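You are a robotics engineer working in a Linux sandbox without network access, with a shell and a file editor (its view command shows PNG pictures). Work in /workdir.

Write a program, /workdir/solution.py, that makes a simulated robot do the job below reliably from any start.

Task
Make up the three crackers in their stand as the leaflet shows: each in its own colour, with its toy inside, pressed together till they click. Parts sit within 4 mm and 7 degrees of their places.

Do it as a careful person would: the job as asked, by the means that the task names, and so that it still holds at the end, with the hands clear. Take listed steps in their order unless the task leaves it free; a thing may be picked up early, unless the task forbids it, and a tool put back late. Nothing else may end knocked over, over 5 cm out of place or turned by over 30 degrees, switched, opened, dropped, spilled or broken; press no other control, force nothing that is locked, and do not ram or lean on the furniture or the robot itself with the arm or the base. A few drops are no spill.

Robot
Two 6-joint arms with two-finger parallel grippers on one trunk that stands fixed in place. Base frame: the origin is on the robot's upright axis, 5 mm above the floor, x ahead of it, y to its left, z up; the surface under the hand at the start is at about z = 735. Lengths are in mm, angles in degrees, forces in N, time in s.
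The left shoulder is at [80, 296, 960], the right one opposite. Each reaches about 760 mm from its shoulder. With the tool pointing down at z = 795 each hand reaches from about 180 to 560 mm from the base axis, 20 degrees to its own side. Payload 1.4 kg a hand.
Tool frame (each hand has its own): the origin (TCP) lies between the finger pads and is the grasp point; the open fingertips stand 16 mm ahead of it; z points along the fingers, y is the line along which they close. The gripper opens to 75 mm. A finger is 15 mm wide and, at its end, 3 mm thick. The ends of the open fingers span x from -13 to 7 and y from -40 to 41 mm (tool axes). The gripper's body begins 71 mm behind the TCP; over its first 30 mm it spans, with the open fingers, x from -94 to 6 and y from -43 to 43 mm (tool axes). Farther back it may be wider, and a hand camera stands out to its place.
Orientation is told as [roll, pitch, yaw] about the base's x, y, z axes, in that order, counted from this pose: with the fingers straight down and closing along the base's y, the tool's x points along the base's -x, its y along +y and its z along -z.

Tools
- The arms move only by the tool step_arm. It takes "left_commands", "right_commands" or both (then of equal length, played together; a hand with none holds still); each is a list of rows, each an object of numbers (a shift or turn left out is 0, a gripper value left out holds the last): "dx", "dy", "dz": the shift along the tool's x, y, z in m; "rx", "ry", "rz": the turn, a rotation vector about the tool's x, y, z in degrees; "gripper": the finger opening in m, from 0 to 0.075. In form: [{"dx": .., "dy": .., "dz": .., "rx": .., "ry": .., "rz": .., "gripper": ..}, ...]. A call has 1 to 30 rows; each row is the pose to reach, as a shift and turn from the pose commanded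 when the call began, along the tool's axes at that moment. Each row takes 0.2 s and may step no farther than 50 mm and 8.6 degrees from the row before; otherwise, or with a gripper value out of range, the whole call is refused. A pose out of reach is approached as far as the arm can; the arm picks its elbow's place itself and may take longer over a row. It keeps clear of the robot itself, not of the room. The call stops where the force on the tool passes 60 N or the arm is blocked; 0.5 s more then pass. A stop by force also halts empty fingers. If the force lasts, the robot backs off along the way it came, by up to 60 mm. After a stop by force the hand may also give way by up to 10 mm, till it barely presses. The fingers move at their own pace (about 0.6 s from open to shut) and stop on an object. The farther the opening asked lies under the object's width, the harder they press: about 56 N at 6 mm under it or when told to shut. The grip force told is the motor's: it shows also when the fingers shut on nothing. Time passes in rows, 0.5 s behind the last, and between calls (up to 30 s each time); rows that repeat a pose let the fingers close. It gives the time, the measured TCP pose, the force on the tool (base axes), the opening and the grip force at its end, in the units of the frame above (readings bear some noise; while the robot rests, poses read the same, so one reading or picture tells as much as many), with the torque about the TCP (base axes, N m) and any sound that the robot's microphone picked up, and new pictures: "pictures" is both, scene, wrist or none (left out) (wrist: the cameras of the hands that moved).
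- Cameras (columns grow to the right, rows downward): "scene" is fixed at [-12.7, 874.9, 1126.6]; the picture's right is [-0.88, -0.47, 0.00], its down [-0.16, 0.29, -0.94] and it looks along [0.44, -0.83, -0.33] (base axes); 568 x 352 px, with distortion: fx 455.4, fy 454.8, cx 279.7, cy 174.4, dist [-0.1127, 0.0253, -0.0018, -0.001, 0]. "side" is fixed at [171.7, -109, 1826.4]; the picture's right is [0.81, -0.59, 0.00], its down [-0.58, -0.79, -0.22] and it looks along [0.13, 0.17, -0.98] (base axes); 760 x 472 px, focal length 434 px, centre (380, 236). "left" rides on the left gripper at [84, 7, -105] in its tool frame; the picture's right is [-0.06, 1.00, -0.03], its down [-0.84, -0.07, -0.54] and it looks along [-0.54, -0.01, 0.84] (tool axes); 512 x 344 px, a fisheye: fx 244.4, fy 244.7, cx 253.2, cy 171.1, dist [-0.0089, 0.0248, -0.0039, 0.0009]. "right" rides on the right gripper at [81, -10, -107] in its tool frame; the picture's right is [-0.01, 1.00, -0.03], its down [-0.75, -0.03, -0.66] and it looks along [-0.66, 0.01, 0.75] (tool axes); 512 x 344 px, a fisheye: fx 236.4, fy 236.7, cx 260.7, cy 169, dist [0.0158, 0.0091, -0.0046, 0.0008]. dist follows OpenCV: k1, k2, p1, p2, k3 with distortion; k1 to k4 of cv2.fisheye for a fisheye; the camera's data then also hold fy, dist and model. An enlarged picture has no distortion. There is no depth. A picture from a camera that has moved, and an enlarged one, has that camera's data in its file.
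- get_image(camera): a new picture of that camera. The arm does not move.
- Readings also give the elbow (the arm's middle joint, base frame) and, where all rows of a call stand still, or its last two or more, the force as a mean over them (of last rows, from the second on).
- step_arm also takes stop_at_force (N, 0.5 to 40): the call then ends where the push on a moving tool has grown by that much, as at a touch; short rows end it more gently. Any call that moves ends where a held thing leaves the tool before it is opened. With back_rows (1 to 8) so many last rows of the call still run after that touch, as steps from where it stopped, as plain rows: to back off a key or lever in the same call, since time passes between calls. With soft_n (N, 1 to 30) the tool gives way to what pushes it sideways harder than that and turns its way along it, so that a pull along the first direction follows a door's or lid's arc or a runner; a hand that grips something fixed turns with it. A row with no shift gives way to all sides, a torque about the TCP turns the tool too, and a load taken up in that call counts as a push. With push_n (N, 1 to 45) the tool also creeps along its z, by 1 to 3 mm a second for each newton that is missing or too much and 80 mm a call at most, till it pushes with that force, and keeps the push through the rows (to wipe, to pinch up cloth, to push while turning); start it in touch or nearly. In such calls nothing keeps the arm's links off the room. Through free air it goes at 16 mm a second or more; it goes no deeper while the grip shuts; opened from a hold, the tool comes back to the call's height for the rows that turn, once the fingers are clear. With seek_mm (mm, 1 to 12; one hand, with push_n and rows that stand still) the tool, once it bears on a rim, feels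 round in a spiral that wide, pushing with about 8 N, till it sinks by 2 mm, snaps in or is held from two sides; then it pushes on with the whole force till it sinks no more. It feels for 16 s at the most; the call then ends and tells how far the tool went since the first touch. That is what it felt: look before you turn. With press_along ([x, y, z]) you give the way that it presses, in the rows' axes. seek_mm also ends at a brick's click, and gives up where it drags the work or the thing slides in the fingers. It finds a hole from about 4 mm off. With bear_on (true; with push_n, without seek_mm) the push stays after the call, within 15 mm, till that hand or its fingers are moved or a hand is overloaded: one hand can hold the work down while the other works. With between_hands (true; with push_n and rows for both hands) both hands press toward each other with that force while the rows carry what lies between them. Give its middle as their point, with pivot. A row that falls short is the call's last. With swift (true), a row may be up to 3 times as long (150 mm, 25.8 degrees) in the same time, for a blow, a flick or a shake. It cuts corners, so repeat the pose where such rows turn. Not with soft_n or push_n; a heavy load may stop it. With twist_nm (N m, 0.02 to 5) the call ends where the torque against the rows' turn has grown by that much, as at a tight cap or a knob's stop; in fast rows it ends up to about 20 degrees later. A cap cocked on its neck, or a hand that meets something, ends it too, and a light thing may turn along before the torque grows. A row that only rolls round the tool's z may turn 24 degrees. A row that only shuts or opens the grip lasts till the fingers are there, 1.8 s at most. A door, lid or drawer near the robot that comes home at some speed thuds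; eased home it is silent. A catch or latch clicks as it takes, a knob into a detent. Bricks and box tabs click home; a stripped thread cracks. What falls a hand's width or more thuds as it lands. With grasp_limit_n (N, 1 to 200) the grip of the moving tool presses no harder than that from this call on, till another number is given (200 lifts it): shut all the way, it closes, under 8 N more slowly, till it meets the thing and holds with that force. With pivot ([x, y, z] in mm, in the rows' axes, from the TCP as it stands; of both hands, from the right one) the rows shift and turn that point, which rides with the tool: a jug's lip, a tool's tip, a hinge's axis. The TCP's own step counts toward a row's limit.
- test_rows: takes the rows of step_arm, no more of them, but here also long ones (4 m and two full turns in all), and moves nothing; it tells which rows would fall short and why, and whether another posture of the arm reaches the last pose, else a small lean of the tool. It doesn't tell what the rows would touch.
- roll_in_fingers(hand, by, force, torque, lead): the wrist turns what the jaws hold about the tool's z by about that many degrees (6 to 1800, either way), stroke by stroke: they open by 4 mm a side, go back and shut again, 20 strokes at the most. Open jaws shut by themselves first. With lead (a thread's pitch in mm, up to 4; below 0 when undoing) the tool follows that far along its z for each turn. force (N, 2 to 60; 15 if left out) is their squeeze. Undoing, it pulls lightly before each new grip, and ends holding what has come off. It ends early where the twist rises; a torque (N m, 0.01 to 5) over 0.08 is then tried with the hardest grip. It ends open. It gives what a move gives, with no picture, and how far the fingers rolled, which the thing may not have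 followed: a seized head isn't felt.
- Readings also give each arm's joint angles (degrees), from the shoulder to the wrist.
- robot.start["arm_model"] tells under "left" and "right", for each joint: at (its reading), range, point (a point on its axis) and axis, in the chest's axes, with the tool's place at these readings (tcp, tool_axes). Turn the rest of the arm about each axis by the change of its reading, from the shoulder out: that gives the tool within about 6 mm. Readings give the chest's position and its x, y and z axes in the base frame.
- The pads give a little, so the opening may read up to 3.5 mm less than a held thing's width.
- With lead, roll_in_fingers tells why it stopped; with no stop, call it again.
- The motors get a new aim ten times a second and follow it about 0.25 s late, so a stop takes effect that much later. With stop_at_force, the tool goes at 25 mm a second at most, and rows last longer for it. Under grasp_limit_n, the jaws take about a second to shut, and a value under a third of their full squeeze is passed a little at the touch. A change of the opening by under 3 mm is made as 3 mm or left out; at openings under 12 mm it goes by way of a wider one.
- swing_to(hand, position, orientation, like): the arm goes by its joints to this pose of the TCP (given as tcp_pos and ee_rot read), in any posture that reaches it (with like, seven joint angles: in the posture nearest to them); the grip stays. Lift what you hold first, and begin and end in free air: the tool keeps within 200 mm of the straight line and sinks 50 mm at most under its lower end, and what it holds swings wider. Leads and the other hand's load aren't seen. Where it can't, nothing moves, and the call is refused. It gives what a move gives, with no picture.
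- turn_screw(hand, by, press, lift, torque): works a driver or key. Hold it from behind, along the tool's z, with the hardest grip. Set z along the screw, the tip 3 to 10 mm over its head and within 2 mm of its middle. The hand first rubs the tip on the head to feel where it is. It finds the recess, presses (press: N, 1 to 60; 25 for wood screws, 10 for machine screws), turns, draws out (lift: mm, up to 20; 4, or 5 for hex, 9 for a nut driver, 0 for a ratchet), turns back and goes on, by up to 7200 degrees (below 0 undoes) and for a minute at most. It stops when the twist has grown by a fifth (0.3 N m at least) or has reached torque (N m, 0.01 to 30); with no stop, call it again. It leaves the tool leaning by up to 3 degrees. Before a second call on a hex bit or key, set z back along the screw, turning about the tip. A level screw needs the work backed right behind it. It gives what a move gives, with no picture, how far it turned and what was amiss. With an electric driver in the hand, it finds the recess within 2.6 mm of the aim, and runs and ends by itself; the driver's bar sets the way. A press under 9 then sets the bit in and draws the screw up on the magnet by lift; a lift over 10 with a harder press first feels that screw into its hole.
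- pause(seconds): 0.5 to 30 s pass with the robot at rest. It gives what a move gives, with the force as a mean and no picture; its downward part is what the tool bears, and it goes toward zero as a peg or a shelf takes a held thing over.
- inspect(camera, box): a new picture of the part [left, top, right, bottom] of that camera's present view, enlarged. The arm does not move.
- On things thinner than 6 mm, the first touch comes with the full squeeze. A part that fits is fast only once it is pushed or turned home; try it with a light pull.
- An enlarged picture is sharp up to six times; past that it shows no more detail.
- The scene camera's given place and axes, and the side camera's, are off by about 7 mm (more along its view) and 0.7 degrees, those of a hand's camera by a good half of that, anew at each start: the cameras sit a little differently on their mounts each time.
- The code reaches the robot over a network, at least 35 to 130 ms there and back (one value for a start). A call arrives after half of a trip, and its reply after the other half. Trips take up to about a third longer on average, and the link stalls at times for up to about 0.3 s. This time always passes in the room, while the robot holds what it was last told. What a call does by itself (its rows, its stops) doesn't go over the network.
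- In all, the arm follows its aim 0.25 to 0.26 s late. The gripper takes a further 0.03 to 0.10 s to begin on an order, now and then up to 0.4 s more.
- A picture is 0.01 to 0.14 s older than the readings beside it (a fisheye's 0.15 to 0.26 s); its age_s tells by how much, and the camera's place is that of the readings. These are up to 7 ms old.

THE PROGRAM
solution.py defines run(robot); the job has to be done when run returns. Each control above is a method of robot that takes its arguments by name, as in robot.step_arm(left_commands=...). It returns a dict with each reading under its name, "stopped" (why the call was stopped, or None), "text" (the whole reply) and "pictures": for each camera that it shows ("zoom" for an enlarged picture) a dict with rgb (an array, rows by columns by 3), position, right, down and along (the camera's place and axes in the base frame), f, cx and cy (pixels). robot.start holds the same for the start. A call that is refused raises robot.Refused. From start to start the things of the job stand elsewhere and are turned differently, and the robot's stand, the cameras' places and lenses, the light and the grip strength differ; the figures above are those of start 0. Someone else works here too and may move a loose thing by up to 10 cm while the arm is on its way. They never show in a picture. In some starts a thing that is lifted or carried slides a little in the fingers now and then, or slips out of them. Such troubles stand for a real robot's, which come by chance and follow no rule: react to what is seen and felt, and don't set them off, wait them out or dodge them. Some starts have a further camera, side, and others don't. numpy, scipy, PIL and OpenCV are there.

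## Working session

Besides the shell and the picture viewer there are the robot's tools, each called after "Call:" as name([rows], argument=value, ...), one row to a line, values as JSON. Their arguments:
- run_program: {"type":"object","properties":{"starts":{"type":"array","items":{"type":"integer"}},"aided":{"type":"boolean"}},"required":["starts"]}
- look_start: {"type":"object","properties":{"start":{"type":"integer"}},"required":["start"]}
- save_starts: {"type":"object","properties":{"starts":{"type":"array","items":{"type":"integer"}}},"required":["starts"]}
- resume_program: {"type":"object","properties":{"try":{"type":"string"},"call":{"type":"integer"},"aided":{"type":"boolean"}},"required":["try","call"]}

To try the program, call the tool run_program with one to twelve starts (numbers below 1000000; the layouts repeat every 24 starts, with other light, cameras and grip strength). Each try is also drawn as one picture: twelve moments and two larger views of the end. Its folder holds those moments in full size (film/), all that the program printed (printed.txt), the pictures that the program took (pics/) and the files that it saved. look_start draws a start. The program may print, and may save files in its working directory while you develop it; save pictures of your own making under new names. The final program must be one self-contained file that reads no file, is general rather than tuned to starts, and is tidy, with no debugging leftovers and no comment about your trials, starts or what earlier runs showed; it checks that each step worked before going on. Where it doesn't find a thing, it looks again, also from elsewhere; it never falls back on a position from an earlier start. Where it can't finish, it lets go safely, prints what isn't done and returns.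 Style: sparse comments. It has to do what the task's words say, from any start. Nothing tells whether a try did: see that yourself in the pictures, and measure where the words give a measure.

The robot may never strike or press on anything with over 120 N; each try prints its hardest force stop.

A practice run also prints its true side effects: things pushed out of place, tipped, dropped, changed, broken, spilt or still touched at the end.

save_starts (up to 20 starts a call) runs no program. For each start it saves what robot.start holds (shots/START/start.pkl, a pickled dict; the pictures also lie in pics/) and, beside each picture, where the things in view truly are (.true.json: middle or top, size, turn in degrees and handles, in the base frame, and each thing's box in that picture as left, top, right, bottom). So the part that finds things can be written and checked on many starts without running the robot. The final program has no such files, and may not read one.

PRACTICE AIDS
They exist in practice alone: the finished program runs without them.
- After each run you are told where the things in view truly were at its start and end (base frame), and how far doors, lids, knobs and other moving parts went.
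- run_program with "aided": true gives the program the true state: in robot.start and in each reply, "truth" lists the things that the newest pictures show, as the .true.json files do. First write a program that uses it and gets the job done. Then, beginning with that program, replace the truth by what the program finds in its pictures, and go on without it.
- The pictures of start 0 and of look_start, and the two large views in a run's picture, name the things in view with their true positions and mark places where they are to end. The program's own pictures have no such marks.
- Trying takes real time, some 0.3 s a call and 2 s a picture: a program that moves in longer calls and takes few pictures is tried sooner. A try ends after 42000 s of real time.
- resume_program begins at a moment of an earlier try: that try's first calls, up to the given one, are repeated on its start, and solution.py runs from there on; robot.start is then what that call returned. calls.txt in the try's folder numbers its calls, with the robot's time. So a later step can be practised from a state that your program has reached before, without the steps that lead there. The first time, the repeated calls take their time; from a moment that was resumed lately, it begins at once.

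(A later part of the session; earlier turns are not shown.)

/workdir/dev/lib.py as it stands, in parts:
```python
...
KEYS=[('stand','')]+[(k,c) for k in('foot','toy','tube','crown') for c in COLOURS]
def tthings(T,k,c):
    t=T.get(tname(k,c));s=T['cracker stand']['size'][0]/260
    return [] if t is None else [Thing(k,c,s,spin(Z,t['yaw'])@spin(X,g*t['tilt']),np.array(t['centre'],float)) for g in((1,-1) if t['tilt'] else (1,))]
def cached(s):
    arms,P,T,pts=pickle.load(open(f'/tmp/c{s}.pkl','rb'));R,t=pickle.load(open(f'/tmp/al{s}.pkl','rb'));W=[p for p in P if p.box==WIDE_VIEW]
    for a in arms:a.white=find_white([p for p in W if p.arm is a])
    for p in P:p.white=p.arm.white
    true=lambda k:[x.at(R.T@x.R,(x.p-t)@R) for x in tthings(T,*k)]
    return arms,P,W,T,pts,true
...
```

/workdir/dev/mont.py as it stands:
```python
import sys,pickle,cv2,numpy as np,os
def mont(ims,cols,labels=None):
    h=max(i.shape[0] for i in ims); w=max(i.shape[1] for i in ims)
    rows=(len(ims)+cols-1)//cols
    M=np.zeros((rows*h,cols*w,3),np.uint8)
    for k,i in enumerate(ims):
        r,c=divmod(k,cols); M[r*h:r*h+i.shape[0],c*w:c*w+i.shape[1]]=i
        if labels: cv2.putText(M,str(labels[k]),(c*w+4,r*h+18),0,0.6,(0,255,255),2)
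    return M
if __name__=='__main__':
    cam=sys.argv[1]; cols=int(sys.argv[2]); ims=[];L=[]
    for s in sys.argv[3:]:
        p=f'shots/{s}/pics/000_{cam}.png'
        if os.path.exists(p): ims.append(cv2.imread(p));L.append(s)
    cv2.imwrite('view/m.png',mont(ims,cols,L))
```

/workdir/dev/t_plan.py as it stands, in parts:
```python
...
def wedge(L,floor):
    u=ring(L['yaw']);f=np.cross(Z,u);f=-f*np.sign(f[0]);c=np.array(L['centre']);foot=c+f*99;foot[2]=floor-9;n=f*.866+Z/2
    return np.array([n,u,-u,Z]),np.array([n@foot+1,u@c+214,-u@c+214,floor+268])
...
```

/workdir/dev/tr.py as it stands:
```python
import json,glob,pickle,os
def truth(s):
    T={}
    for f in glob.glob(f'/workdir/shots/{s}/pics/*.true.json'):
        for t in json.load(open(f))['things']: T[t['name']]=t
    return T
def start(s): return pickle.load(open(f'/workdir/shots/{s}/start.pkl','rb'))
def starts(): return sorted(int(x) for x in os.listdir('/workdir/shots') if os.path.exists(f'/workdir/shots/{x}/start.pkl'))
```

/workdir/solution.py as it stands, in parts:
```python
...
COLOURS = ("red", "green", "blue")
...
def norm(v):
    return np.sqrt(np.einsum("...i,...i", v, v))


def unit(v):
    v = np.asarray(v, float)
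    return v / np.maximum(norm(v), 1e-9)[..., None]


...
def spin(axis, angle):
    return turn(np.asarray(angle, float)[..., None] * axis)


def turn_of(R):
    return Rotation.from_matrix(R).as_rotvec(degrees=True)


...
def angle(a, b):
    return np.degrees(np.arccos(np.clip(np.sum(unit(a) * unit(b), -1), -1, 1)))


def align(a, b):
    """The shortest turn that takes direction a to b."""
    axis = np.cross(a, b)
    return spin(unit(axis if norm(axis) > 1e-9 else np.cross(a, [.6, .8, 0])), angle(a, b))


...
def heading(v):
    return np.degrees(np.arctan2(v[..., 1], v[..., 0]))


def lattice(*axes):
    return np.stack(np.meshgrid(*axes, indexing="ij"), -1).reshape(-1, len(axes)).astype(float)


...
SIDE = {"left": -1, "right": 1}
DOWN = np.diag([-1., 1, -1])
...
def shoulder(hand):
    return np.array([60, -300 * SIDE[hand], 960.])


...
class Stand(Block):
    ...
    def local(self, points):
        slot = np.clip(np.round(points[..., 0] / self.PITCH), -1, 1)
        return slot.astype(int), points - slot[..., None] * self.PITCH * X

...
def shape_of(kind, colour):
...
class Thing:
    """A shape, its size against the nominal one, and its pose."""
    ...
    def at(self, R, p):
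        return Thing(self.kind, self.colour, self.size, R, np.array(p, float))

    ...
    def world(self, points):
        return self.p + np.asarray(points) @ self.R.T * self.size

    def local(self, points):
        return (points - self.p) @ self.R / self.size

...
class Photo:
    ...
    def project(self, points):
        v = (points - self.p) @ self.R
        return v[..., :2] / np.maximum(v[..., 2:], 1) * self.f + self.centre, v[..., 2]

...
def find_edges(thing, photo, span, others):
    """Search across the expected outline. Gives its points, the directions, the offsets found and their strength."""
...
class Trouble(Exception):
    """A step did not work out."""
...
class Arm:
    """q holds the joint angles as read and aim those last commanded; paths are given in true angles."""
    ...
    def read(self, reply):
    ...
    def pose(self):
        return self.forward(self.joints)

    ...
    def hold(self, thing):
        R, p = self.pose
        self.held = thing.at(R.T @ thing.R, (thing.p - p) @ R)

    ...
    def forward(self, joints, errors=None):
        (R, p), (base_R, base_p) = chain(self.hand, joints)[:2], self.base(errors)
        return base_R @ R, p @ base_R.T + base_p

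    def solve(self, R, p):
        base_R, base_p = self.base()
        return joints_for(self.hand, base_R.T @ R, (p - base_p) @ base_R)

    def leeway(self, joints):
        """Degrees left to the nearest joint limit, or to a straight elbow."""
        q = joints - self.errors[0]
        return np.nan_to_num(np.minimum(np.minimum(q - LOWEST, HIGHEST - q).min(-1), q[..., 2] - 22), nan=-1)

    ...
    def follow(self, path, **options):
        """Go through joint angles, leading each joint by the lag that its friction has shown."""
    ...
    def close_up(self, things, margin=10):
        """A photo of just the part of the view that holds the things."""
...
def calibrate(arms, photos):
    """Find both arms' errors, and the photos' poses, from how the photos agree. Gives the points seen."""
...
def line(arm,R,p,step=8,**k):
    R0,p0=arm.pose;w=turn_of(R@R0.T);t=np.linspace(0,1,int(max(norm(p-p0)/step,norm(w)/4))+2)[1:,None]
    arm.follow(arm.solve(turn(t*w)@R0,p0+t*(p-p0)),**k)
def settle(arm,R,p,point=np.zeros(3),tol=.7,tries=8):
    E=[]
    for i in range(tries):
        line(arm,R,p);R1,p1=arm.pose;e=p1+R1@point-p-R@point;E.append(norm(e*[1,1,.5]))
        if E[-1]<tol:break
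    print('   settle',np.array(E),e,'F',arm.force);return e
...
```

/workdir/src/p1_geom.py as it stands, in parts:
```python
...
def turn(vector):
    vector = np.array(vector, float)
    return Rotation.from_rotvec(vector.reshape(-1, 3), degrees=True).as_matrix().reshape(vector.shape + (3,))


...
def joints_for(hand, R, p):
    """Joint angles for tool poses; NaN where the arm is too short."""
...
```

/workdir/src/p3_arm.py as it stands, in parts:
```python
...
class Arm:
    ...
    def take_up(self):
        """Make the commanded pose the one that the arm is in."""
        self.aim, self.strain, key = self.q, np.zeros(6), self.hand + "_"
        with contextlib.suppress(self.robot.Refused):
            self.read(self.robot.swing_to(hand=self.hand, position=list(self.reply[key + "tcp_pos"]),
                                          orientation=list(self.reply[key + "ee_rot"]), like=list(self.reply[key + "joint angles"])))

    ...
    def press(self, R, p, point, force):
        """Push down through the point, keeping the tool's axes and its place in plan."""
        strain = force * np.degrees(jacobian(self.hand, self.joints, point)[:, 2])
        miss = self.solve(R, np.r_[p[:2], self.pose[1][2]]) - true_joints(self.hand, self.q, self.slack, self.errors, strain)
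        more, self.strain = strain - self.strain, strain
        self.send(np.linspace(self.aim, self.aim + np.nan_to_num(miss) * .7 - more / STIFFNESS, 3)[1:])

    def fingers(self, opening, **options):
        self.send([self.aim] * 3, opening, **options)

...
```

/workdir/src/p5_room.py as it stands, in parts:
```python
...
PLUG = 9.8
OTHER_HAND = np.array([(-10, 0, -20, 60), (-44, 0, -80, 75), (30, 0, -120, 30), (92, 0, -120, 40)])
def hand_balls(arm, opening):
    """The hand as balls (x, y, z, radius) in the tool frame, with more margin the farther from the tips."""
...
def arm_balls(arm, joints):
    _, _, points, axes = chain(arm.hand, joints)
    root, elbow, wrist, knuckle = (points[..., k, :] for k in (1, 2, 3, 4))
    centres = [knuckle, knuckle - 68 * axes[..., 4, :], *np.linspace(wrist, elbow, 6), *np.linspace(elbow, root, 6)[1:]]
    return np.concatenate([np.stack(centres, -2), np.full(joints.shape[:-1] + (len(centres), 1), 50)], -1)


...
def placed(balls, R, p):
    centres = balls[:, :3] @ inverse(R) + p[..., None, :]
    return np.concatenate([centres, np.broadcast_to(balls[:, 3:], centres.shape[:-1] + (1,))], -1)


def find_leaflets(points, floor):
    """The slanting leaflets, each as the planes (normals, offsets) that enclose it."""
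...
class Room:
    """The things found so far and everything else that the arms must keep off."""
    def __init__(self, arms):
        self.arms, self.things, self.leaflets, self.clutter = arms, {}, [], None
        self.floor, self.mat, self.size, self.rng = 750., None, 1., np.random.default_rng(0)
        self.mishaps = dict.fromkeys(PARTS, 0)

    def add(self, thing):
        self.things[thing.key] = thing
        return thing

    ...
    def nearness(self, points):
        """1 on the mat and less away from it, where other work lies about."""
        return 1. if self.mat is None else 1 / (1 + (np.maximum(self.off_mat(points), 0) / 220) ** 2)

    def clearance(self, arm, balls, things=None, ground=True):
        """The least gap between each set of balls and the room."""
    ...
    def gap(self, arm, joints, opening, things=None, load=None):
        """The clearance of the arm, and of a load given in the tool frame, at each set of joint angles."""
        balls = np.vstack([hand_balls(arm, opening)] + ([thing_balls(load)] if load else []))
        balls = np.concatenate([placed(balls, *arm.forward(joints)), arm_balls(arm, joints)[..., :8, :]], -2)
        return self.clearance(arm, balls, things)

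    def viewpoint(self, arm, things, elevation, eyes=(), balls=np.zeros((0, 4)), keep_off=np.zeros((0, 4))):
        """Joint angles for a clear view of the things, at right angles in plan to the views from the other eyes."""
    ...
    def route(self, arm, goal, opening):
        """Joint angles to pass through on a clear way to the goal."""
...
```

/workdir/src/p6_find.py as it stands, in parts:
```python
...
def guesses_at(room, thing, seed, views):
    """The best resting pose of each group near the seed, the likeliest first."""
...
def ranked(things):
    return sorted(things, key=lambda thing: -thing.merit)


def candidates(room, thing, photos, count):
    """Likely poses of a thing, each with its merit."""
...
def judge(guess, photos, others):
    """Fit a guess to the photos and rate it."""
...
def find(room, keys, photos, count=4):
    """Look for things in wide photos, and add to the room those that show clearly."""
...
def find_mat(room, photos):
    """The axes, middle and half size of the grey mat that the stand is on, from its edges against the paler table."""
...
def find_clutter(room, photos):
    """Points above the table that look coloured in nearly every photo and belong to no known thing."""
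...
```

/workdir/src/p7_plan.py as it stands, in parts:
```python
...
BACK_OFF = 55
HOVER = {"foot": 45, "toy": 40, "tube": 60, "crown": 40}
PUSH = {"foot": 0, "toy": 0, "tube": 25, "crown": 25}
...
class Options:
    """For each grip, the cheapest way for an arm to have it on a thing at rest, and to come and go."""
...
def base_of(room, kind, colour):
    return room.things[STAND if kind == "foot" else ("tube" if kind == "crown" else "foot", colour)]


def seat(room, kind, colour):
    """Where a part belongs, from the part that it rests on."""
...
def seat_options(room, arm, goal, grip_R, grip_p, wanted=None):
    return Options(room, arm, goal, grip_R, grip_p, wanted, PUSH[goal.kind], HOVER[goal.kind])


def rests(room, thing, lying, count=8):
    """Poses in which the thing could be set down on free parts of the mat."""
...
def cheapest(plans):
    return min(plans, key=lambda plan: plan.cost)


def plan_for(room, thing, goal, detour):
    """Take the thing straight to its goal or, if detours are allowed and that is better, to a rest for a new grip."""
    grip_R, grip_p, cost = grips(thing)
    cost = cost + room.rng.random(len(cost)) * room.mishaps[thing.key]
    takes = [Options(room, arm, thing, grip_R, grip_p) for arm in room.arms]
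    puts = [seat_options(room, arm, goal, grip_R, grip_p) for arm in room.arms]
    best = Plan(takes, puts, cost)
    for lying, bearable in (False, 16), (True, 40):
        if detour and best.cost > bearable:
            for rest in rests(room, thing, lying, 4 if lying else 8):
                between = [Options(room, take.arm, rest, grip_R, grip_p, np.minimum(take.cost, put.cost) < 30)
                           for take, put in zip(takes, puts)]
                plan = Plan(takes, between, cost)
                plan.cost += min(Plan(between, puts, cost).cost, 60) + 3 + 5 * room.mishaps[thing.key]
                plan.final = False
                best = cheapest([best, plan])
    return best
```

```bash
cd /workdir && python - <<'E'
s=open('src/p7_plan.py').read()
s=s.replace("def plan_for(room, thing, goal, detour):","def plan_for(room, thing, goal):")
s=s.replace("or, if detours are allowed and that is better, to a rest","or, where that is awkward, to a rest")
s=s.replace("        if detour and best.cost > bearable:","        if best.cost > bearable + 10 * room.detours[thing.key]:")
s=s.replace("+ 3 + 5 * room.mishaps[thing.key]","+ 3 + 10 * room.detours[thing.key]")
open('src/p7_plan.py','w').write(s)
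s=open('src/p5_room.py').read()
s=s.replace("self.mishaps = dict.fromkeys(PARTS, 0)","self.mishaps, self.detours = dict.fromkeys(PARTS, 0), dict.fromkeys(PARTS, 0)")
open('src/p5_room.py','w').write(s)
E
cat > src/p8_job.py <<'E'


# ---------------------------------------------------------------- the job

# postures of the left arm; the right one mirrors them
SURVEY = np.array([[26, 23, 81, 82, 33, -77], [-23, 0, 83, 84, -17, -64], [-42, 3, 123, 77, -31, 28], [-17, 31, 76, 83, -27, 64],
                   [-16, -11, 86, 83, -4, 32], [3, -18, 129, 47, 30, 67], [41, 21, 68, 77, 26, 73]], float)
PARK = np.array([55, -15, 100, 70, 0, 0.])
SQUEEZE = {"foot": 25, "toy": 14, "tube": 25, "crown": 30}
IN_HAND = (8, 1, 8, 1, 12, 1)
AT_REST = (12, 12, 1.5, 4, 4, 20)
FIXED = (4, 4, 1, .4, .4, 1)


class Changed(Trouble):
    """The table is no longer as it was last seen."""


def mirrored(arm, q):
    return q * np.where([1, 0, 0, 0, 1, 1], -SIDE[arm.hand], 1)


def twist_between(a, b):
    """The least turn that sets thing a like thing b."""
    return b.R @ a.R.T if isinstance(a.shape, Block) else align(a.axis, b.axis)


def offset(thing, goal):
    """How far the thing's underside is beside and above its place, and its tilt."""
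    shift = thing.p - goal.p - (thing.axis - goal.axis) * thing.height / 2
    return norm(shift[:2]), shift[2], angle(thing.axis, goal.axis)


class Job:
    def __init__(self, robot):
        self.robot, self.arms = robot, [Arm(robot, hand) for hand in SIDE]
        self.room, self.done, self.photos = Room(self.arms), set(), []

    # ---- moving about

    def travel(self, arm, joints, opening=None):
        arm.follow(self.room.route(arm, joints, opening or arm.gap), opening=opening, pace=.6 if arm.held else 1)

    def park(self, *arms):
        for arm in arms:
            if abs(arm.joints - mirrored(arm, PARK)).max() > 10:
                self.travel(arm, mirrored(arm, PARK), None if arm.held else 75)

    def partner(self, arm):
        return self.arms[arm is self.arms[0]]

    def back_off(self, arm):
        """Draw the open hand away along the clearest of a few lines."""
        (R, p), shares = arm.pose, np.linspace(.15, 1, 6)[:, None]
        ways = unit(np.array([-R[:, 2], Z - 2 * R[:, 2], Z - R[:, 2], Z, Z - R[:, 0], Z + R[:, 0]])) * BACK_OFF
        joints = arm.solve(R, p + shares * ways[:, None])
        gaps = np.where(arm.leeway(joints) > 0, self.room.gap(arm, np.nan_to_num(joints), arm.gap), -99)
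        best = (np.minimum(gaps, 3).sum(1) - np.arange(len(ways))).argmax()
        reachable = joints[best][np.logical_and.accumulate(gaps[best] > -99)]
        if len(reachable):
            arm.follow(reachable)

    # ---- looking

    def first_survey(self):
        room, photos = self.room, []
        for arm in self.arms:
            arm.take_up()
        for shift in np.array([[0] * 6, [6, -4, -3, -5, 0, 12], [-5, -6, 0, -8, 0, -12]]):
            for q, arm in itertools.product(SURVEY + shift, self.arms):
                arm.follow(mirrored(arm, q), opening=75)
                photos.append(arm.photo())
            with contextlib.suppress(Trouble):
                points = calibrate(self.arms, photos)
                room.leaflets = find_leaflets(points, room.floor)
                find(room, [STAND], photos)
            if STAND in room.things:
                break
        else:
            raise Trouble("the stand is nowhere to be seen")
        stand = room.things[STAND]
        room.size, room.floor = stand.size, stand.p[2] - stand.height / 2
        room.mat, room.leaflets = find_mat(room, photos), find_leaflets(points, room.floor)
        self.search(photos)
        room.clutter = find_clutter(room, photos)

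    def survey(self):
        """Look over the whole table again, and find what is no longer where it was."""
        room, photos = self.room, []
        for arm in self.arms:
            for q in mirrored(arm, SURVEY):
                with contextlib.suppress(Trouble):
                    if room.gap(arm, q, 75) > 25:
                        self.travel(arm, q, 75)
                        photos.append(arm.photo())
            self.park(arm)
        for key in [STAND] + PARTS:
            if key in self.done:
                self.recheck(key, photos)
            elif key in room.things:
                known = room.things[key]
                seen = room.add(judge(known, photos, room.others(known)))
                if seen.merit < .15 or norm(seen.p - known.p) > 6:
                    del room.things[key]
                    if key == STAND:
                        for part in self.done:
                            room.things.pop(part, None)
                        self.search(photos, [STAND])
                        if STAND not in room.things:
                            raise Changed("the stand is nowhere to be seen")
        self.search(photos)

    def recheck(self, key, photos):
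        """Keep a part as done only if it is still in its place."""
        room, (kind, colour) = self.room, key
        room.things.pop(key, None)
        if kind == "foot" or ("foot" if kind != "crown" else "tube", colour) in self.done:
            goal = seat(room, *key)
            seen = goal if kind == "toy" and ("tube", colour) in self.done else judge(goal, photos, room.others(goal))
            if seen is not goal and (seen.merit < .2 or not self.seated(seen, goal)):
                seen = self.examine(goal, resting=False)
            if seen and self.seated(seen, goal):
                return room.add(seen)
        self.done.discard(key)

    def search(self, photos, keys=tuple(PARTS)):
        """Find the missing things, from further viewpoints if these photos do not show them."""
        room, photos = self.room, list(photos)
        for attempt in range(3):
            missing = [key for key in keys if key not in room.things]
            if not missing:
                break
            for y, arm in itertools.product((80, 300, 520), self.arms) if attempt else ():
                place = Thing("tube", "red", 1, np.eye(3), np.array([220 + 150 * attempt, -SIDE[arm.hand] * y, room.floor]))
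                with contextlib.suppress(Trouble):
                    self.travel(arm, room.viewpoint(arm, [place], 80), 75)
                    photos.append(arm.photo())
            find(room, [key for key in missing if key[0] != "toy"], photos, 4 + 2 * attempt)
            for key in (key for key in missing if key[0] == "toy"):
                self.find_toy(Thing(*key, room.size), photos, 3 + 2 * attempt)
        self.park(*self.arms)

    def find_toy(self, toy, photos, count):
        """Toys are too small to tell from afar: take a close look at the likeliest places."""
        room, visited, found = self.room, [], []
        for guess in sorted(candidates(room, toy, photos, count), key=lambda t: -t.merit * room.nearness(t.p)):
            if guess.merit > .1 and len(visited) < 3 and all(norm(guess.p - p) > 25 for p in visited):
                visited.append(guess.p)
                found += filter(None, [self.examine(guess)])
                if found and found[-1].support > .6:
                    break
        if found:
            room.add(max(found, key=lambda t: t.support * room.nearness(t.p)))

    def examine(self, guess, resting=True):
        """The thing's pose from close-ups of two sides, or None if it is not there."""
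        room, photos, others = self.room, [], self.room.others(guess)
        for arm in sorted(self.arms, key=lambda a: norm(guess.p - shoulder(a.hand))):
            with contextlib.suppress(Trouble):
                while len(photos) < 2:
                    self.park(self.partner(arm))
                    self.travel(arm, room.viewpoint(arm, [guess], 35 + 15 * len(photos), [p.p for p in photos]), 75)
                    photos.append(arm.close_up([guess], 18))
        guesses = [guess] + (guesses_at(room, guess, guess.p, photos) if resting and photos else [])
        seen = ranked(judge(trial, photos, others) for trial in guesses)[0]
        return seen if seen.support > .4 and seen.merit > .12 else None

    def sight(self, arm, watcher):
        """Measure the held part against the one that it goes on, from both hands. Gives the part's place."""
        room, (kind, colour) = self.room, arm.held.key
        base, goal = base_of(room, kind, colour), seat(room, kind, colour)
        others, framed = room.others(base), [arm.load, goal.at(goal.R, goal.p - 12 * Z) if kind == "foot" else base]
        photos = [arm.close_up(framed, 25 if kind == "foot" else 8)]
        load = self.feel(arm, photos[0])
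        seen = fit(base, photos, others + [load], (7, 3, 1.5), FIXED)
        support = seen.support
        if support > .4:
            base = room.add(seen)
        if watcher:
            photo = watcher.close_up(framed, 25 if kind == "foot" else 8)
            photo.balls = placed(hand_balls(arm, arm.gap), *arm.pose)
            twin = fit(base, [photo], others + [load], (7, 3, 1.5), (2, 2, 2, .1, .1, .2))
            support = max(support, twin.support)
            if twin.support > .4:
                ray = unit(goal.p - photo.p)
                shift = base.world(twin.local(goal.p)) - goal.p
                photo.p = photo.p + shift - ray * (shift @ ray)
                both = fit(load, photos + [photo], room.things.values(), (4, 2, 1.2), (4, 4, 4, 3, 3, 3))
                if both.support > .35:
                    arm.hold(both)
        if support <= .4:
            raise Changed(f"the {base} is not where it was")
        return seat(room, kind, colour)

    def feel(self, arm, photo):
        """Measure where the held part sits in the fingers."""
        load, (R, p), things = arm.load, arm.pose, self.room.things.values()
        if arm.gap < 5:
            raise Changed(f"the {load} is no longer in the fingers")
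        best = fit(load, [photo], things, (12, 6, 3, 1.5), IN_HAND, R)
        for slide, tilt in lattice([0, 14], [0, -20, 20, -45, 45])[1:]:
            if best.support < .55:
                twist = spin(R[:, 1], tilt)
                trial = load.at(twist @ load.R, p + twist @ (load.p - p) - Z * slide * load.radius / 22)
                best = max(best, fit(trial, [photo], things, (12, 6, 3, 1.5), IN_HAND, R), key=lambda t: t.support + .05 * (t is best))
        if best.support < .3:
            raise Changed(f"the {load} does not show in the fingers")
        arm.hold(best)
        return best

    @staticmethod
    def seated(thing, goal):
        beside, above, tilt = offset(thing, goal)
        return beside < 3.2 and abs(above) < 3 and tilt < (8 if thing.kind == "toy" else 5)

    # ---- handling

    def grasp(self, plan):
        """Close the fingers on the thing. False if a last look shows that the plan no longer fits it."""
        room, arm, thing = self.room, plan.arm, plan.thing
        self.travel(arm, arm.solve(plan.R, plan.p - BACK_OFF * plan.R[:, 2]), plan.opening)
        seen = fit(thing, [arm.close_up([thing])], room.others(thing), (10, 5, 2.5, 1.5), AT_REST)
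        if seen.support < .4:
            raise Changed(f"the {thing} is not where it was")
        twist = twist_between(thing, room.add(seen))
        if norm(seen.p - thing.p) > 7 or norm(turn_of(twist)) > 12:
            return False
        R, p = twist @ plan.R, seen.p + twist @ (plan.p - thing.p)
        if arm.leeway(arm.solve(R, p)) < 2 or thing.kind == "toy" and str(thing) != "die":
            R = plan.R
        arm.settle(R, p - 40 * R[:, 2], 1.5)
        arm.settle(R, p, 1, tries=4)
        arm.fingers(0, grasp_limit_n=SQUEEZE[thing.kind])
        if not 1.1 * thing.radius < arm.gap < 2 * thing.radius + 4:
            arm.fingers(plan.opening)
            raise Changed(f"the fingers missed the {thing}")
        arm.hold(room.things.pop(thing.key))
        arm.held.p[1] = 0
        return True

    def lift(self, arm, height=40):
        R, p = arm.pose
        arm.line(R, p + Z * height)
        self.feel(arm, arm.close_up([arm.load]))

    def grip_options(self, arm, goal, final):
        grip = arm.held.R.T[None], -(arm.held.p @ arm.held.R)[None]
        return seat_options(self.room, arm, goal, *grip) if final else Options(self.room, arm, goal, *grip)

    def lower(self, arm, goal, height, tolerance, tries=6):
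        """Bring the held part to this height over its goal. Gives how much higher it stays."""
        held = arm.held
        R = twist_between(arm.load, goal) @ arm.pose[0]
        underside = held.p - R[2] * goal.stature
        return arm.settle(R, goal.p + Z * height - R @ held.p, tolerance, underside, tries)[2]

    def release(self, arm, thing, opening):
        arm.fingers(opening)
        arm.held = None
        self.room.add(thing)
        self.back_off(arm)

    def set_down(self, arm, rest=None):
        """Put the held thing on the mat: on this rest if the grip allows, else on any."""
        options = self.grip_options(arm, rest, False) if rest else None
        if not options or options.cost[0] > 40:
            poses = rests(self.room, arm.load, False) + rests(self.room, arm.load, True)
            options = min((self.grip_options(arm, pose, False) for pose in poses), default=None,
                          key=lambda o: o.cost[0] + angle(o.thing.axis, Z) / 10)
        if not options or np.isinf(options.cost[0]):
            raise Trouble(f"there is no place to set the {arm.held} down")
        rest = options.thing
        self.travel(arm, arm.solve(options.R[0], options.p[0] + 40 * Z))
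        self.feel(arm, arm.close_up([arm.load]))
        for height in 30, 5, 1.5, -.7:
            self.lower(arm, rest, height, 1.5, 3)
        self.release(arm, arm.load, options.opening[0])

    def place(self, arm, turned):
        """Carry the held part to its seat and put it in. turned is a die's turn against the leaflet's."""
        room, kind, key, watcher = self.room, arm.held.kind, arm.held.key, self.partner(arm)
        goal = seat(room, *key)
        options = self.grip_options(arm, goal.at(goal.R @ turned, goal.p), True)
        if options.cost[0] > 40:
            room.detours[key] += 1
            return self.set_down(arm)
        R, p, depth = options.R[0], options.p[0], {"foot": Stand.SOCKET_DEPTH, "toy": 0}.get(kind, PLUG) * room.size
        joints = arm.solve(R, p + [Z * HOVER[kind], 0 * Z, -BACK_OFF * R[:, 2]])
        body = np.concatenate([placed(OTHER_HAND, *arm.forward(joints)), arm_balls(arm, joints)], 1)
        joint = goal.at(goal.R, goal.p - Z * (0 if kind == "foot" else goal.height / 2))
        joint.key = base_of(room, *key).key
        try:
            hand = np.vstack([placed(hand_balls(arm, arm.gap), R, p), arm_balls(arm, joints[1])])
            self.travel(watcher, room.viewpoint(watcher, [joint], 25, [arm.camera(joints[1])[1]], hand, np.vstack(body)), 75)
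        except Trouble:
            self.park(watcher)
            watcher = None
        self.travel(arm, joints[0])
        arm.clicked = False

        def measure():
            place = self.sight(arm, watcher)
            return place.at(place.R @ turned, place.p)

        goal = measure()
        self.lower(arm, goal, HOVER[kind] - 10, 1.5)
        for _ in range(4):
            self.lower(arm, goal, depth + 7, 1)
            goal = measure()
            if self.insert(arm, goal, depth):
                break
        else:
            self.lower(arm, goal, HOVER[kind], 3)
            raise Trouble(f"the {goal} does not go in")
        if PUSH[kind]:
            self.press_home(arm, goal)
        self.release(arm, goal, options.opening[0])
        self.check(arm, watcher, goal)

    def insert(self, arm, goal, depth):
        """Ease the held part down. False if it lands on the rim."""
        self.lower(arm, goal, depth + 2.5, .5, 8)
        for height in np.linspace(depth + .8, -.8, int(depth / 2) + 2):
            behind = self.lower(arm, goal, height, .6, 3)
            if arm.clicked or behind > 3:
                return arm.clicked or height + behind < depth - 2 or goal.kind == "toy"
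        return True

    def press_home(self, arm, goal):
        """Push the held part down harder and harder until it clicks."""
        (R, p), force = arm.pose, 0
        while not arm.clicked and force < 50 and arm.load.p[2] > goal.p[2] - 6:
            force += 3
            arm.press(R, p, arm.load.p, force)
        for share in .6, .3, 0:
            arm.press(R, p, arm.load.p, force * share)

    def check(self, arm, watcher, goal):
        """Count a part as done if it shows in its place and, where it should, has clicked."""
        room, camera = self.room, watcher or arm
        base = base_of(room, *goal.key)
        photo = camera.close_up([goal] if goal.kind == "foot" else [goal, base], 15)
        photo.balls = placed(hand_balls(arm, arm.gap), *arm.pose) if watcher else ()
        twin = fit(base, [photo], room.others(base), (7, 3, 1.5), (2, 2, 2, .1, .1, .2))
        shift = (twin.world(base.local(goal.p)) - goal.p) * (twin.support > .4)
        seen = fit(goal.at(goal.R, goal.p + shift), [photo], room.others(goal), (10, 4, 1.5), (3, 3, 3, 3, 3, 5))
        ray, miss = unit(goal.p - photo.p), seen.p - shift - goal.p
        seen.p = goal.p + miss - ray * (miss @ ray)
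        if seen.support < .35:
            raise Changed(f"the {goal} is not where it was put")
        if self.seated(seen, goal) and (arm.clicked or not PUSH[goal.kind]):
            self.done.add(goal.key)
        else:
            room.add(seen)
            room.mishaps[goal.key] += 1

    # ---- the order of work

    def plan(self, key):
        room, thing, goal = self.room, self.room.things[key], seat(self.room, *key)
        plan = plan_for(room, thing, goal)
        if str(thing) == "die" and (plan.cost > 60 or room.detours[key] > 2):
            upright = max(CUBE_TURNS, key=lambda R: (thing.R @ R)[2, 2])
            plan = cheapest([plan] + [plan_for(room, thing, goal.at(goal.R @ spin(Z, a) @ upright.T, goal.p)) for a in (0, 90)])
        return plan

    def step(self):
        """Work on the easiest part of the leaflet's first unfinished step."""
        room, kind = self.room, next(key[0] for key in PARTS if key not in self.done)
        keys = [key for key in PARTS if key[0] == kind and key not in self.done and key in room.things]
        if not keys:
            raise Changed(f"a {kind} is nowhere to be seen")
        self.park(*self.arms)
        plan = cheapest(self.plan(key) for key in keys)
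        self.current = plan.thing.key
        if np.isinf(plan.cost):
            raise Changed(f"neither hand can take the {plan.thing}")
        if self.grasp(plan):
            self.lift(plan.arm)
            if plan.final:
                self.place(plan.arm, seat(room, *self.current).R.T @ plan.goal.R)
            else:
                room.detours[self.current] += 1
                self.set_down(plan.arm, plan.goal)
        self.park(plan.arm, self.partner(plan.arm))

    def let_go(self):
        """Set down whatever is held and bring both hands clear."""
        for arm in self.arms:
            if arm.held and arm.gap > 5:
                with contextlib.suppress(Trouble):
                    self.lift(arm, 45)
                    self.park(self.partner(arm))
                    self.set_down(arm)
            if arm.held:
                arm.fingers(min(arm.gap + 20, 75))
                arm.held = None
            if self.room.gap(arm, arm.joints, arm.gap) < 15:
                self.back_off(arm)
        self.park(*self.arms)

    def work(self):
        self.first_survey()
        trouble = None
        for _ in range(40):
            try:
                if trouble:
                    self.let_go()
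                    self.survey()
                    trouble = None
                if len(self.done) == len(PARTS):
                    break
                self.step()
            except (Trouble, self.robot.Refused) as error:
                print(f"Looking again: {error}.")
                trouble = error


def run(robot):
    job = Job(robot)
    try:
        job.work()
    except (Trouble, robot.Refused) as error:
        print(f"Giving up: {error}.")
    with contextlib.suppress(Trouble, robot.Refused):
        job.let_go()
    left = [str(Thing(*key)) for key in PARTS if key not in job.done]
    print(f"Not in place: {', '.join(left)}." if left else "All three crackers are made up.")
E
cat > dev/wrap.py <<'E'


# ---------------------------------------------------------------- dev wrapper
import time,pickle,sys,traceback
np.set_printoptions(precision=1,suppress=True,linewidth=200)
_S=dict(n=0,calls=0,t=0,ph=0,T={},job=None,trouble=0)
_LOG=open('log.txt','w')
def log(*a): print(f"[{_S['calls']} {_S['t']:.0f}s]",*a,file=_LOG,flush=True)
def tname(kind,c): return 'cracker stand' if kind=='stand' else {'red':'wooden die','green':'little brass bell','blue':'toy toadstool'}[c] if kind=='toy' else f'{c} cracker {kind}'
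class _Robot:
    def __init__(s,r): s.r=r;s.start=r.start;s.Refused=r.Refused
    def __getattr__(s,n):
        def f(**k):
            _S['calls']+=1
            try:o=getattr(s.r,n)(**k)
            except s.Refused as e:log('REFUSED',n,e);raise
            _S['t']=o.get('t',_S['t'])
            for t in o.get('truth') or []:_S['T'][t['name']]=t
            if o.get('stopped'):log('STOPPED',o['stopped'])
            for l in o['text'].split('\n'):
                if any(w in l for w in('click','thud','sound','crack ','heard')):log('SOUND',l[:150])
            return o
        return f
def _overlay(ph,things,others):
    im=ph.rgb[:,:,::-1].copy()
    for t in things:
        P,_,d,w=find_edges(t,ph,1,[o for o in others if o.key!=t.key])
        for u,k in zip(ph.project(P)[0],((w>.2)&(abs(d)<.45)).any(1)): cv2.circle(im,tuple(np.round(u).astype(int).tolist()),2,(255,255,0) if k else (255,0,255),-1)
    return im
def _keep(ph):
    if not hasattr(ph,'id'):
        _S['ph']+=1;ph.id=_S['ph'];cv2.imwrite(f'p{ph.id:03d}.png',np.dstack([ph.rgb[:,:,::-1],ph.free*np.uint8(55)+np.uint8(200)]))
    return dict(id=ph.id,f=ph.f,centre=ph.centre,R=ph.R,p=ph.p.copy(),white=ph.white,balls=ph.balls)
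def _t(t): return (t.kind,t.colour,t.size,t.R,t.p.copy())
_FITS=[]
_fit=fit
def fit(thing,photos,others=(),*a,**k):
    others=list(others);r=_fit(thing,photos,others,*a,**k);who=sys._getframe(1).f_code.co_name
    if who!='judge' or photos[0].f>400:
        _FITS.append((who,_t(thing),[_keep(p) for p in photos],[_t(o) for o in others],a,k,_t(r),r.support))
        log(f'   fit#{len(_FITS)-1} {who} {thing} n{len(photos)} s{r.support:.2f} d{r.p-thing.p} a{norm(turn_of(twist_between(thing,r))):.1f} tilt{angle(r.axis,Z):.1f}')
    return r
def _true(key):
    T=_S['T'];b=('stand','') if key[0]=='foot' else ('tube' if key[0]=='crown' else 'foot',key[1])
    if tname(*key) in T and tname(*b) in T:
        t,u=T[tname(*key)],T[tname(*b)];d=np.array(t['centre'])-u['centre'];s=_S['job'].room.size
        if key[0]=='foot':d=d-spin(Z,u['yaw'])@[(COLOURS.index(key[1])-1)*88*s,6*s,0]
        d[2]-=s*{'foot':31,'toy':33+shape_of(*key).height/2,'tube':65.7,'crown':65.7}[key[0]];return f"TRUE {d} tilt {t['tilt']} base {u['centre']} {u['tilt']}"
    return ''
def _wrap(cls,name,before=None,after=None):
    f=getattr(cls,name)
    def g(s,*a,**k):
        if before:before(s,*a,**k)
        r=f(s,*a,**k)
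        if after:after(s,r,*a,**k)
        return r
    setattr(cls,name,g)
def _dump():
    pickle.dump(_FITS,open('fits.pkl','wb'))
def _state(s,photos=()):
    r=s.room;_S['n']+=1
    pickle.dump(dict(things=[_t(t) for t in r.things.values()],room={k:v for k,v in vars(r).items() if k not in('arms','things')},done=set(s.done),photos=[_keep(p) for p in photos],
        arms=[{k:(_t(v) if k=='held' and v else v) for k,v in vars(a).items() if k not in('robot','reply','lens')} for a in s.arms]),open(f'state{_S["n"]:02d}.pkl','wb'));_dump();return f'state{_S["n"]}'
def _things(s,*a,**k): log('THINGS',' | '.join(f'{t} {t.p.round()} t{angle(t.axis,Z):.0f} m{t.merit:.2f}' for t in s.room.things.values() if t.key not in s.done),'size %.3f floor %.1f'%(s.room.size,s.room.floor),'done',len(s.done))
_wrap(Job,'search',lambda s,p,*a,**k:log('SEARCH',_state(s,p)),_things)
_wrap(Job,'step',lambda s:log('STEP',_state(s)))
_wrap(Job,'grasp',lambda s,p:log('== GRASP',p.thing,p.arm.hand,'cost %.1f'%p.cost,'final',p.final,'lean %.0f'%angle(p.R[:,2],-Z),'open %.0f'%p.opening),lambda s,r,p:log('  grasped',r,'gap',p.arm.gap,'of %.1f'%(2*p.thing.radius),p.arm.force))
_wrap(Job,'sight',None,lambda s,r,arm,w,*a:log('  sight',np.array(offset(arm.load,r)),arm.load.p-r.p,_true(r.key),'lean %.0f'%angle(arm.pose[0][:,2],-Z),'watch',w and np.array([norm(v:=w.camera(w.joints)[1]-r.p),90-angle(v,Z),(heading(v)-heading(arm.camera(arm.joints)[1]-r.p))%180]).round()))
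_wrap(Job,'lower',None,lambda s,r,arm,g,h,*a,**k:log('  lower %.1f'%h,np.array(offset(arm.load,g)),'F',arm.force))
_wrap(Arm,'press',None,lambda s,r,R,p,pt,F:log('  press %.0f'%F,s.pose[1]-p,'tilt %.1f'%norm(turn_of(s.pose[0]@R.T)),'F',s.force,'gap',s.gap))
_wrap(Job,'check',None,lambda s,r,arm,w,g,*a:log('  CHECK',g,g.key in s.done,'clicked',arm.clicked,_true(g.key)))
_wrap(Job,'set_down',lambda s,arm,rest=None:log('  SET DOWN',rest and rest.p,_state(s)))
_print=print
def print(*a,**k):
    if 'file' not in k:
        log('PRINT',*a,' < '.join(f.name for f in traceback.extract_tb(sys.exc_info()[2])[::-1] if f.name!='g'))
        _S['trouble']+=1
        if _S['trouble']>MAX_TROUBLE:_print(*a);raise KeyboardInterrupt
    _print(*a,**k)
_run=run
MAX_TROUBLE=4
def run(robot):
    t0=time.time();_wrap(Job,'__init__',None,lambda s,*a:_S.update(job=s))
    try:_run(_Robot(robot))
    except BaseException:log(traceback.format_exc());_print(traceback.format_exc()[-300:])
    _dump();log('END real %.0f cpu %.0f'%(time.time()-t0,time.process_time()))
E
cat > mk.sh <<'E'
#!/bin/bash
cd /workdir; cat src/p*.py $@ > solution.py; python -m py_compile solution.py && rm -rf __pycache__
E
chmod +x mk.sh; ./mk.sh dev/wrap.py; python -c "import pyflakes"
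```

```text
Traceback (most recent call last):
  File "<string>", line 1, in <module>
    import pyflakes
ModuleNotFoundError: No module named 'pyflakes'
```

```bash
cd /workdir/dev && cat > mock.py <<'E'
import lib
from lib import *
import tr,traceback,collections
from t_plan import wedge
class Mock:
    class Refused(Exception):pass
    def __init__(s,n):
        s.start=tr.start(n);s.d={k:v for k,v in s.start.items() if k!='pictures'};s.d['stopped']=None;s.n=0;s.ph=0;s.t=0
        s.P={h:(Rotation.from_euler('xyz',s.d[h+'_ee_rot'],degrees=True).as_matrix()@DOWN,np.array(s.d[h+'_tcp_pos'])) for h in SIDE}
    def swing_to(s,**k):return dict(s.d)
    def step_arm(s,**k):
        s.n+=1;h='left' if 'left_commands' in k else 'right';rows=k[h+'_commands'];r=rows[-1];R,p=s.P[h];s.t+=.6+.2*len(rows)
        R,p=s.P[h]=R@turn([r['rx'],r['ry'],r['rz']]),p+R@[r['dx'],r['dy'],r['dz']]*1000;a=joints_for(h,R,p);g=SIDE[h]
        s.d.update({h+'_tcp_pos':p,h+'_ee_rot':Rotation.from_matrix(R@DOWN).as_euler('xyz',degrees=True),h+'_joint angles':[g*a[0],a[1],0,a[2],a[3],90+g*a[4],g*a[5]],'text':''})
        if 'gripper' in r:s.d[h+'_finger_gap']=r['gripper']*1000 or (44 if k.get('grasp_limit_n',0)>SQUEEZE['toy'] else 20)
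        return dict(s.d)
    def inspect(s,**k):
        s.ph+=1;return {'pictures':{'zoom':dict(rgb=np.zeros((32,32,3),np.uint8),f=20,cx=16,cy=16,right=X,down=Y,along=Z,position=X)}}
def ffit(t,*a,**k):t=t.at(t.R,t.p);t.support=t.merit=.9;return t
lib.fit=lib.judge=ffit;lib.FRICTION*=.01
def press(s,*a):s.clicked=True
Arm.press=press
def truth(n):
    if n==12:return cached(36)[3]
    return tr.truth(n)
def setup(n):
    T=truth(n);rb=Mock(n if n!=12 else 0);job=Job(rb);room=job.room;b=T['cracker board']
    room.floor=b['foot_top_z'][1];room.mat=spin(Z,b['yaw'])[:2,:2],np.array(b['centre'][:2]),np.array(b['size'][:2])/2
    room.leaflets=[wedge(T['cracker leaflet'],room.floor)] if 'cracker leaflet' in T else []
    for k in KEYS:
        t=tthings(T,*k)[int(os.environ.get('FLIP',0))*-1];room.add(t);room.size=t.size
    return rb,job
if __name__=='__main__':
  for n in map(int,sys.argv[1:]):
    rb,job=setup(n);t0=time.time();out=[]
    G=job.grasp;S=job.sight
    def grasp(p):out.append(f'{p.thing.kind[:2]}{p.cost:.0f}'+'*'*(not p.final));return G(p)
    def sight(a,w,*x):
        if not w:out[-1]+='!'
        return S(a,w,*x)
    job.grasp=grasp;job.sight=sight
    sg=min(job.room.clearance(a,placed(hand_balls(a,75),*a.forward(np.linspace(u,v,12)))).min() for a in job.arms[:0] for u,v in zip(mirrored(a,SURVEY),mirrored(a,SURVEY)[1:])) if 0 else 0
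    try:
        for _ in range(24):
            if len(job.done)<12:job.step()
    except Exception as e:out.append(traceback.format_exc()[-500:] if not isinstance(e,Trouble) else str(e)+str([f.name for f in traceback.extract_tb(e.__traceback__)][1:]))
    print(n,len(job.done),'cpu %.0f calls %d t %.0f'%(time.time()-t0,rb.n,rb.t),' '.join(out),flush=True)
E
python mock.py 3 & python mock.py 0; wait
```

```text
3 12 cpu 74 calls 313 t 590 fo4 fo4 fo4 to4 to5 to7 tu7 tu7 tu8 cr6 cr7 cr8
0 12 cpu 83 calls 362 t 677 fo4 fo4 fo4 to4 to15* to6 to16* to9 tu6 tu7 tu8 cr7 cr9 cr15* cr7
```

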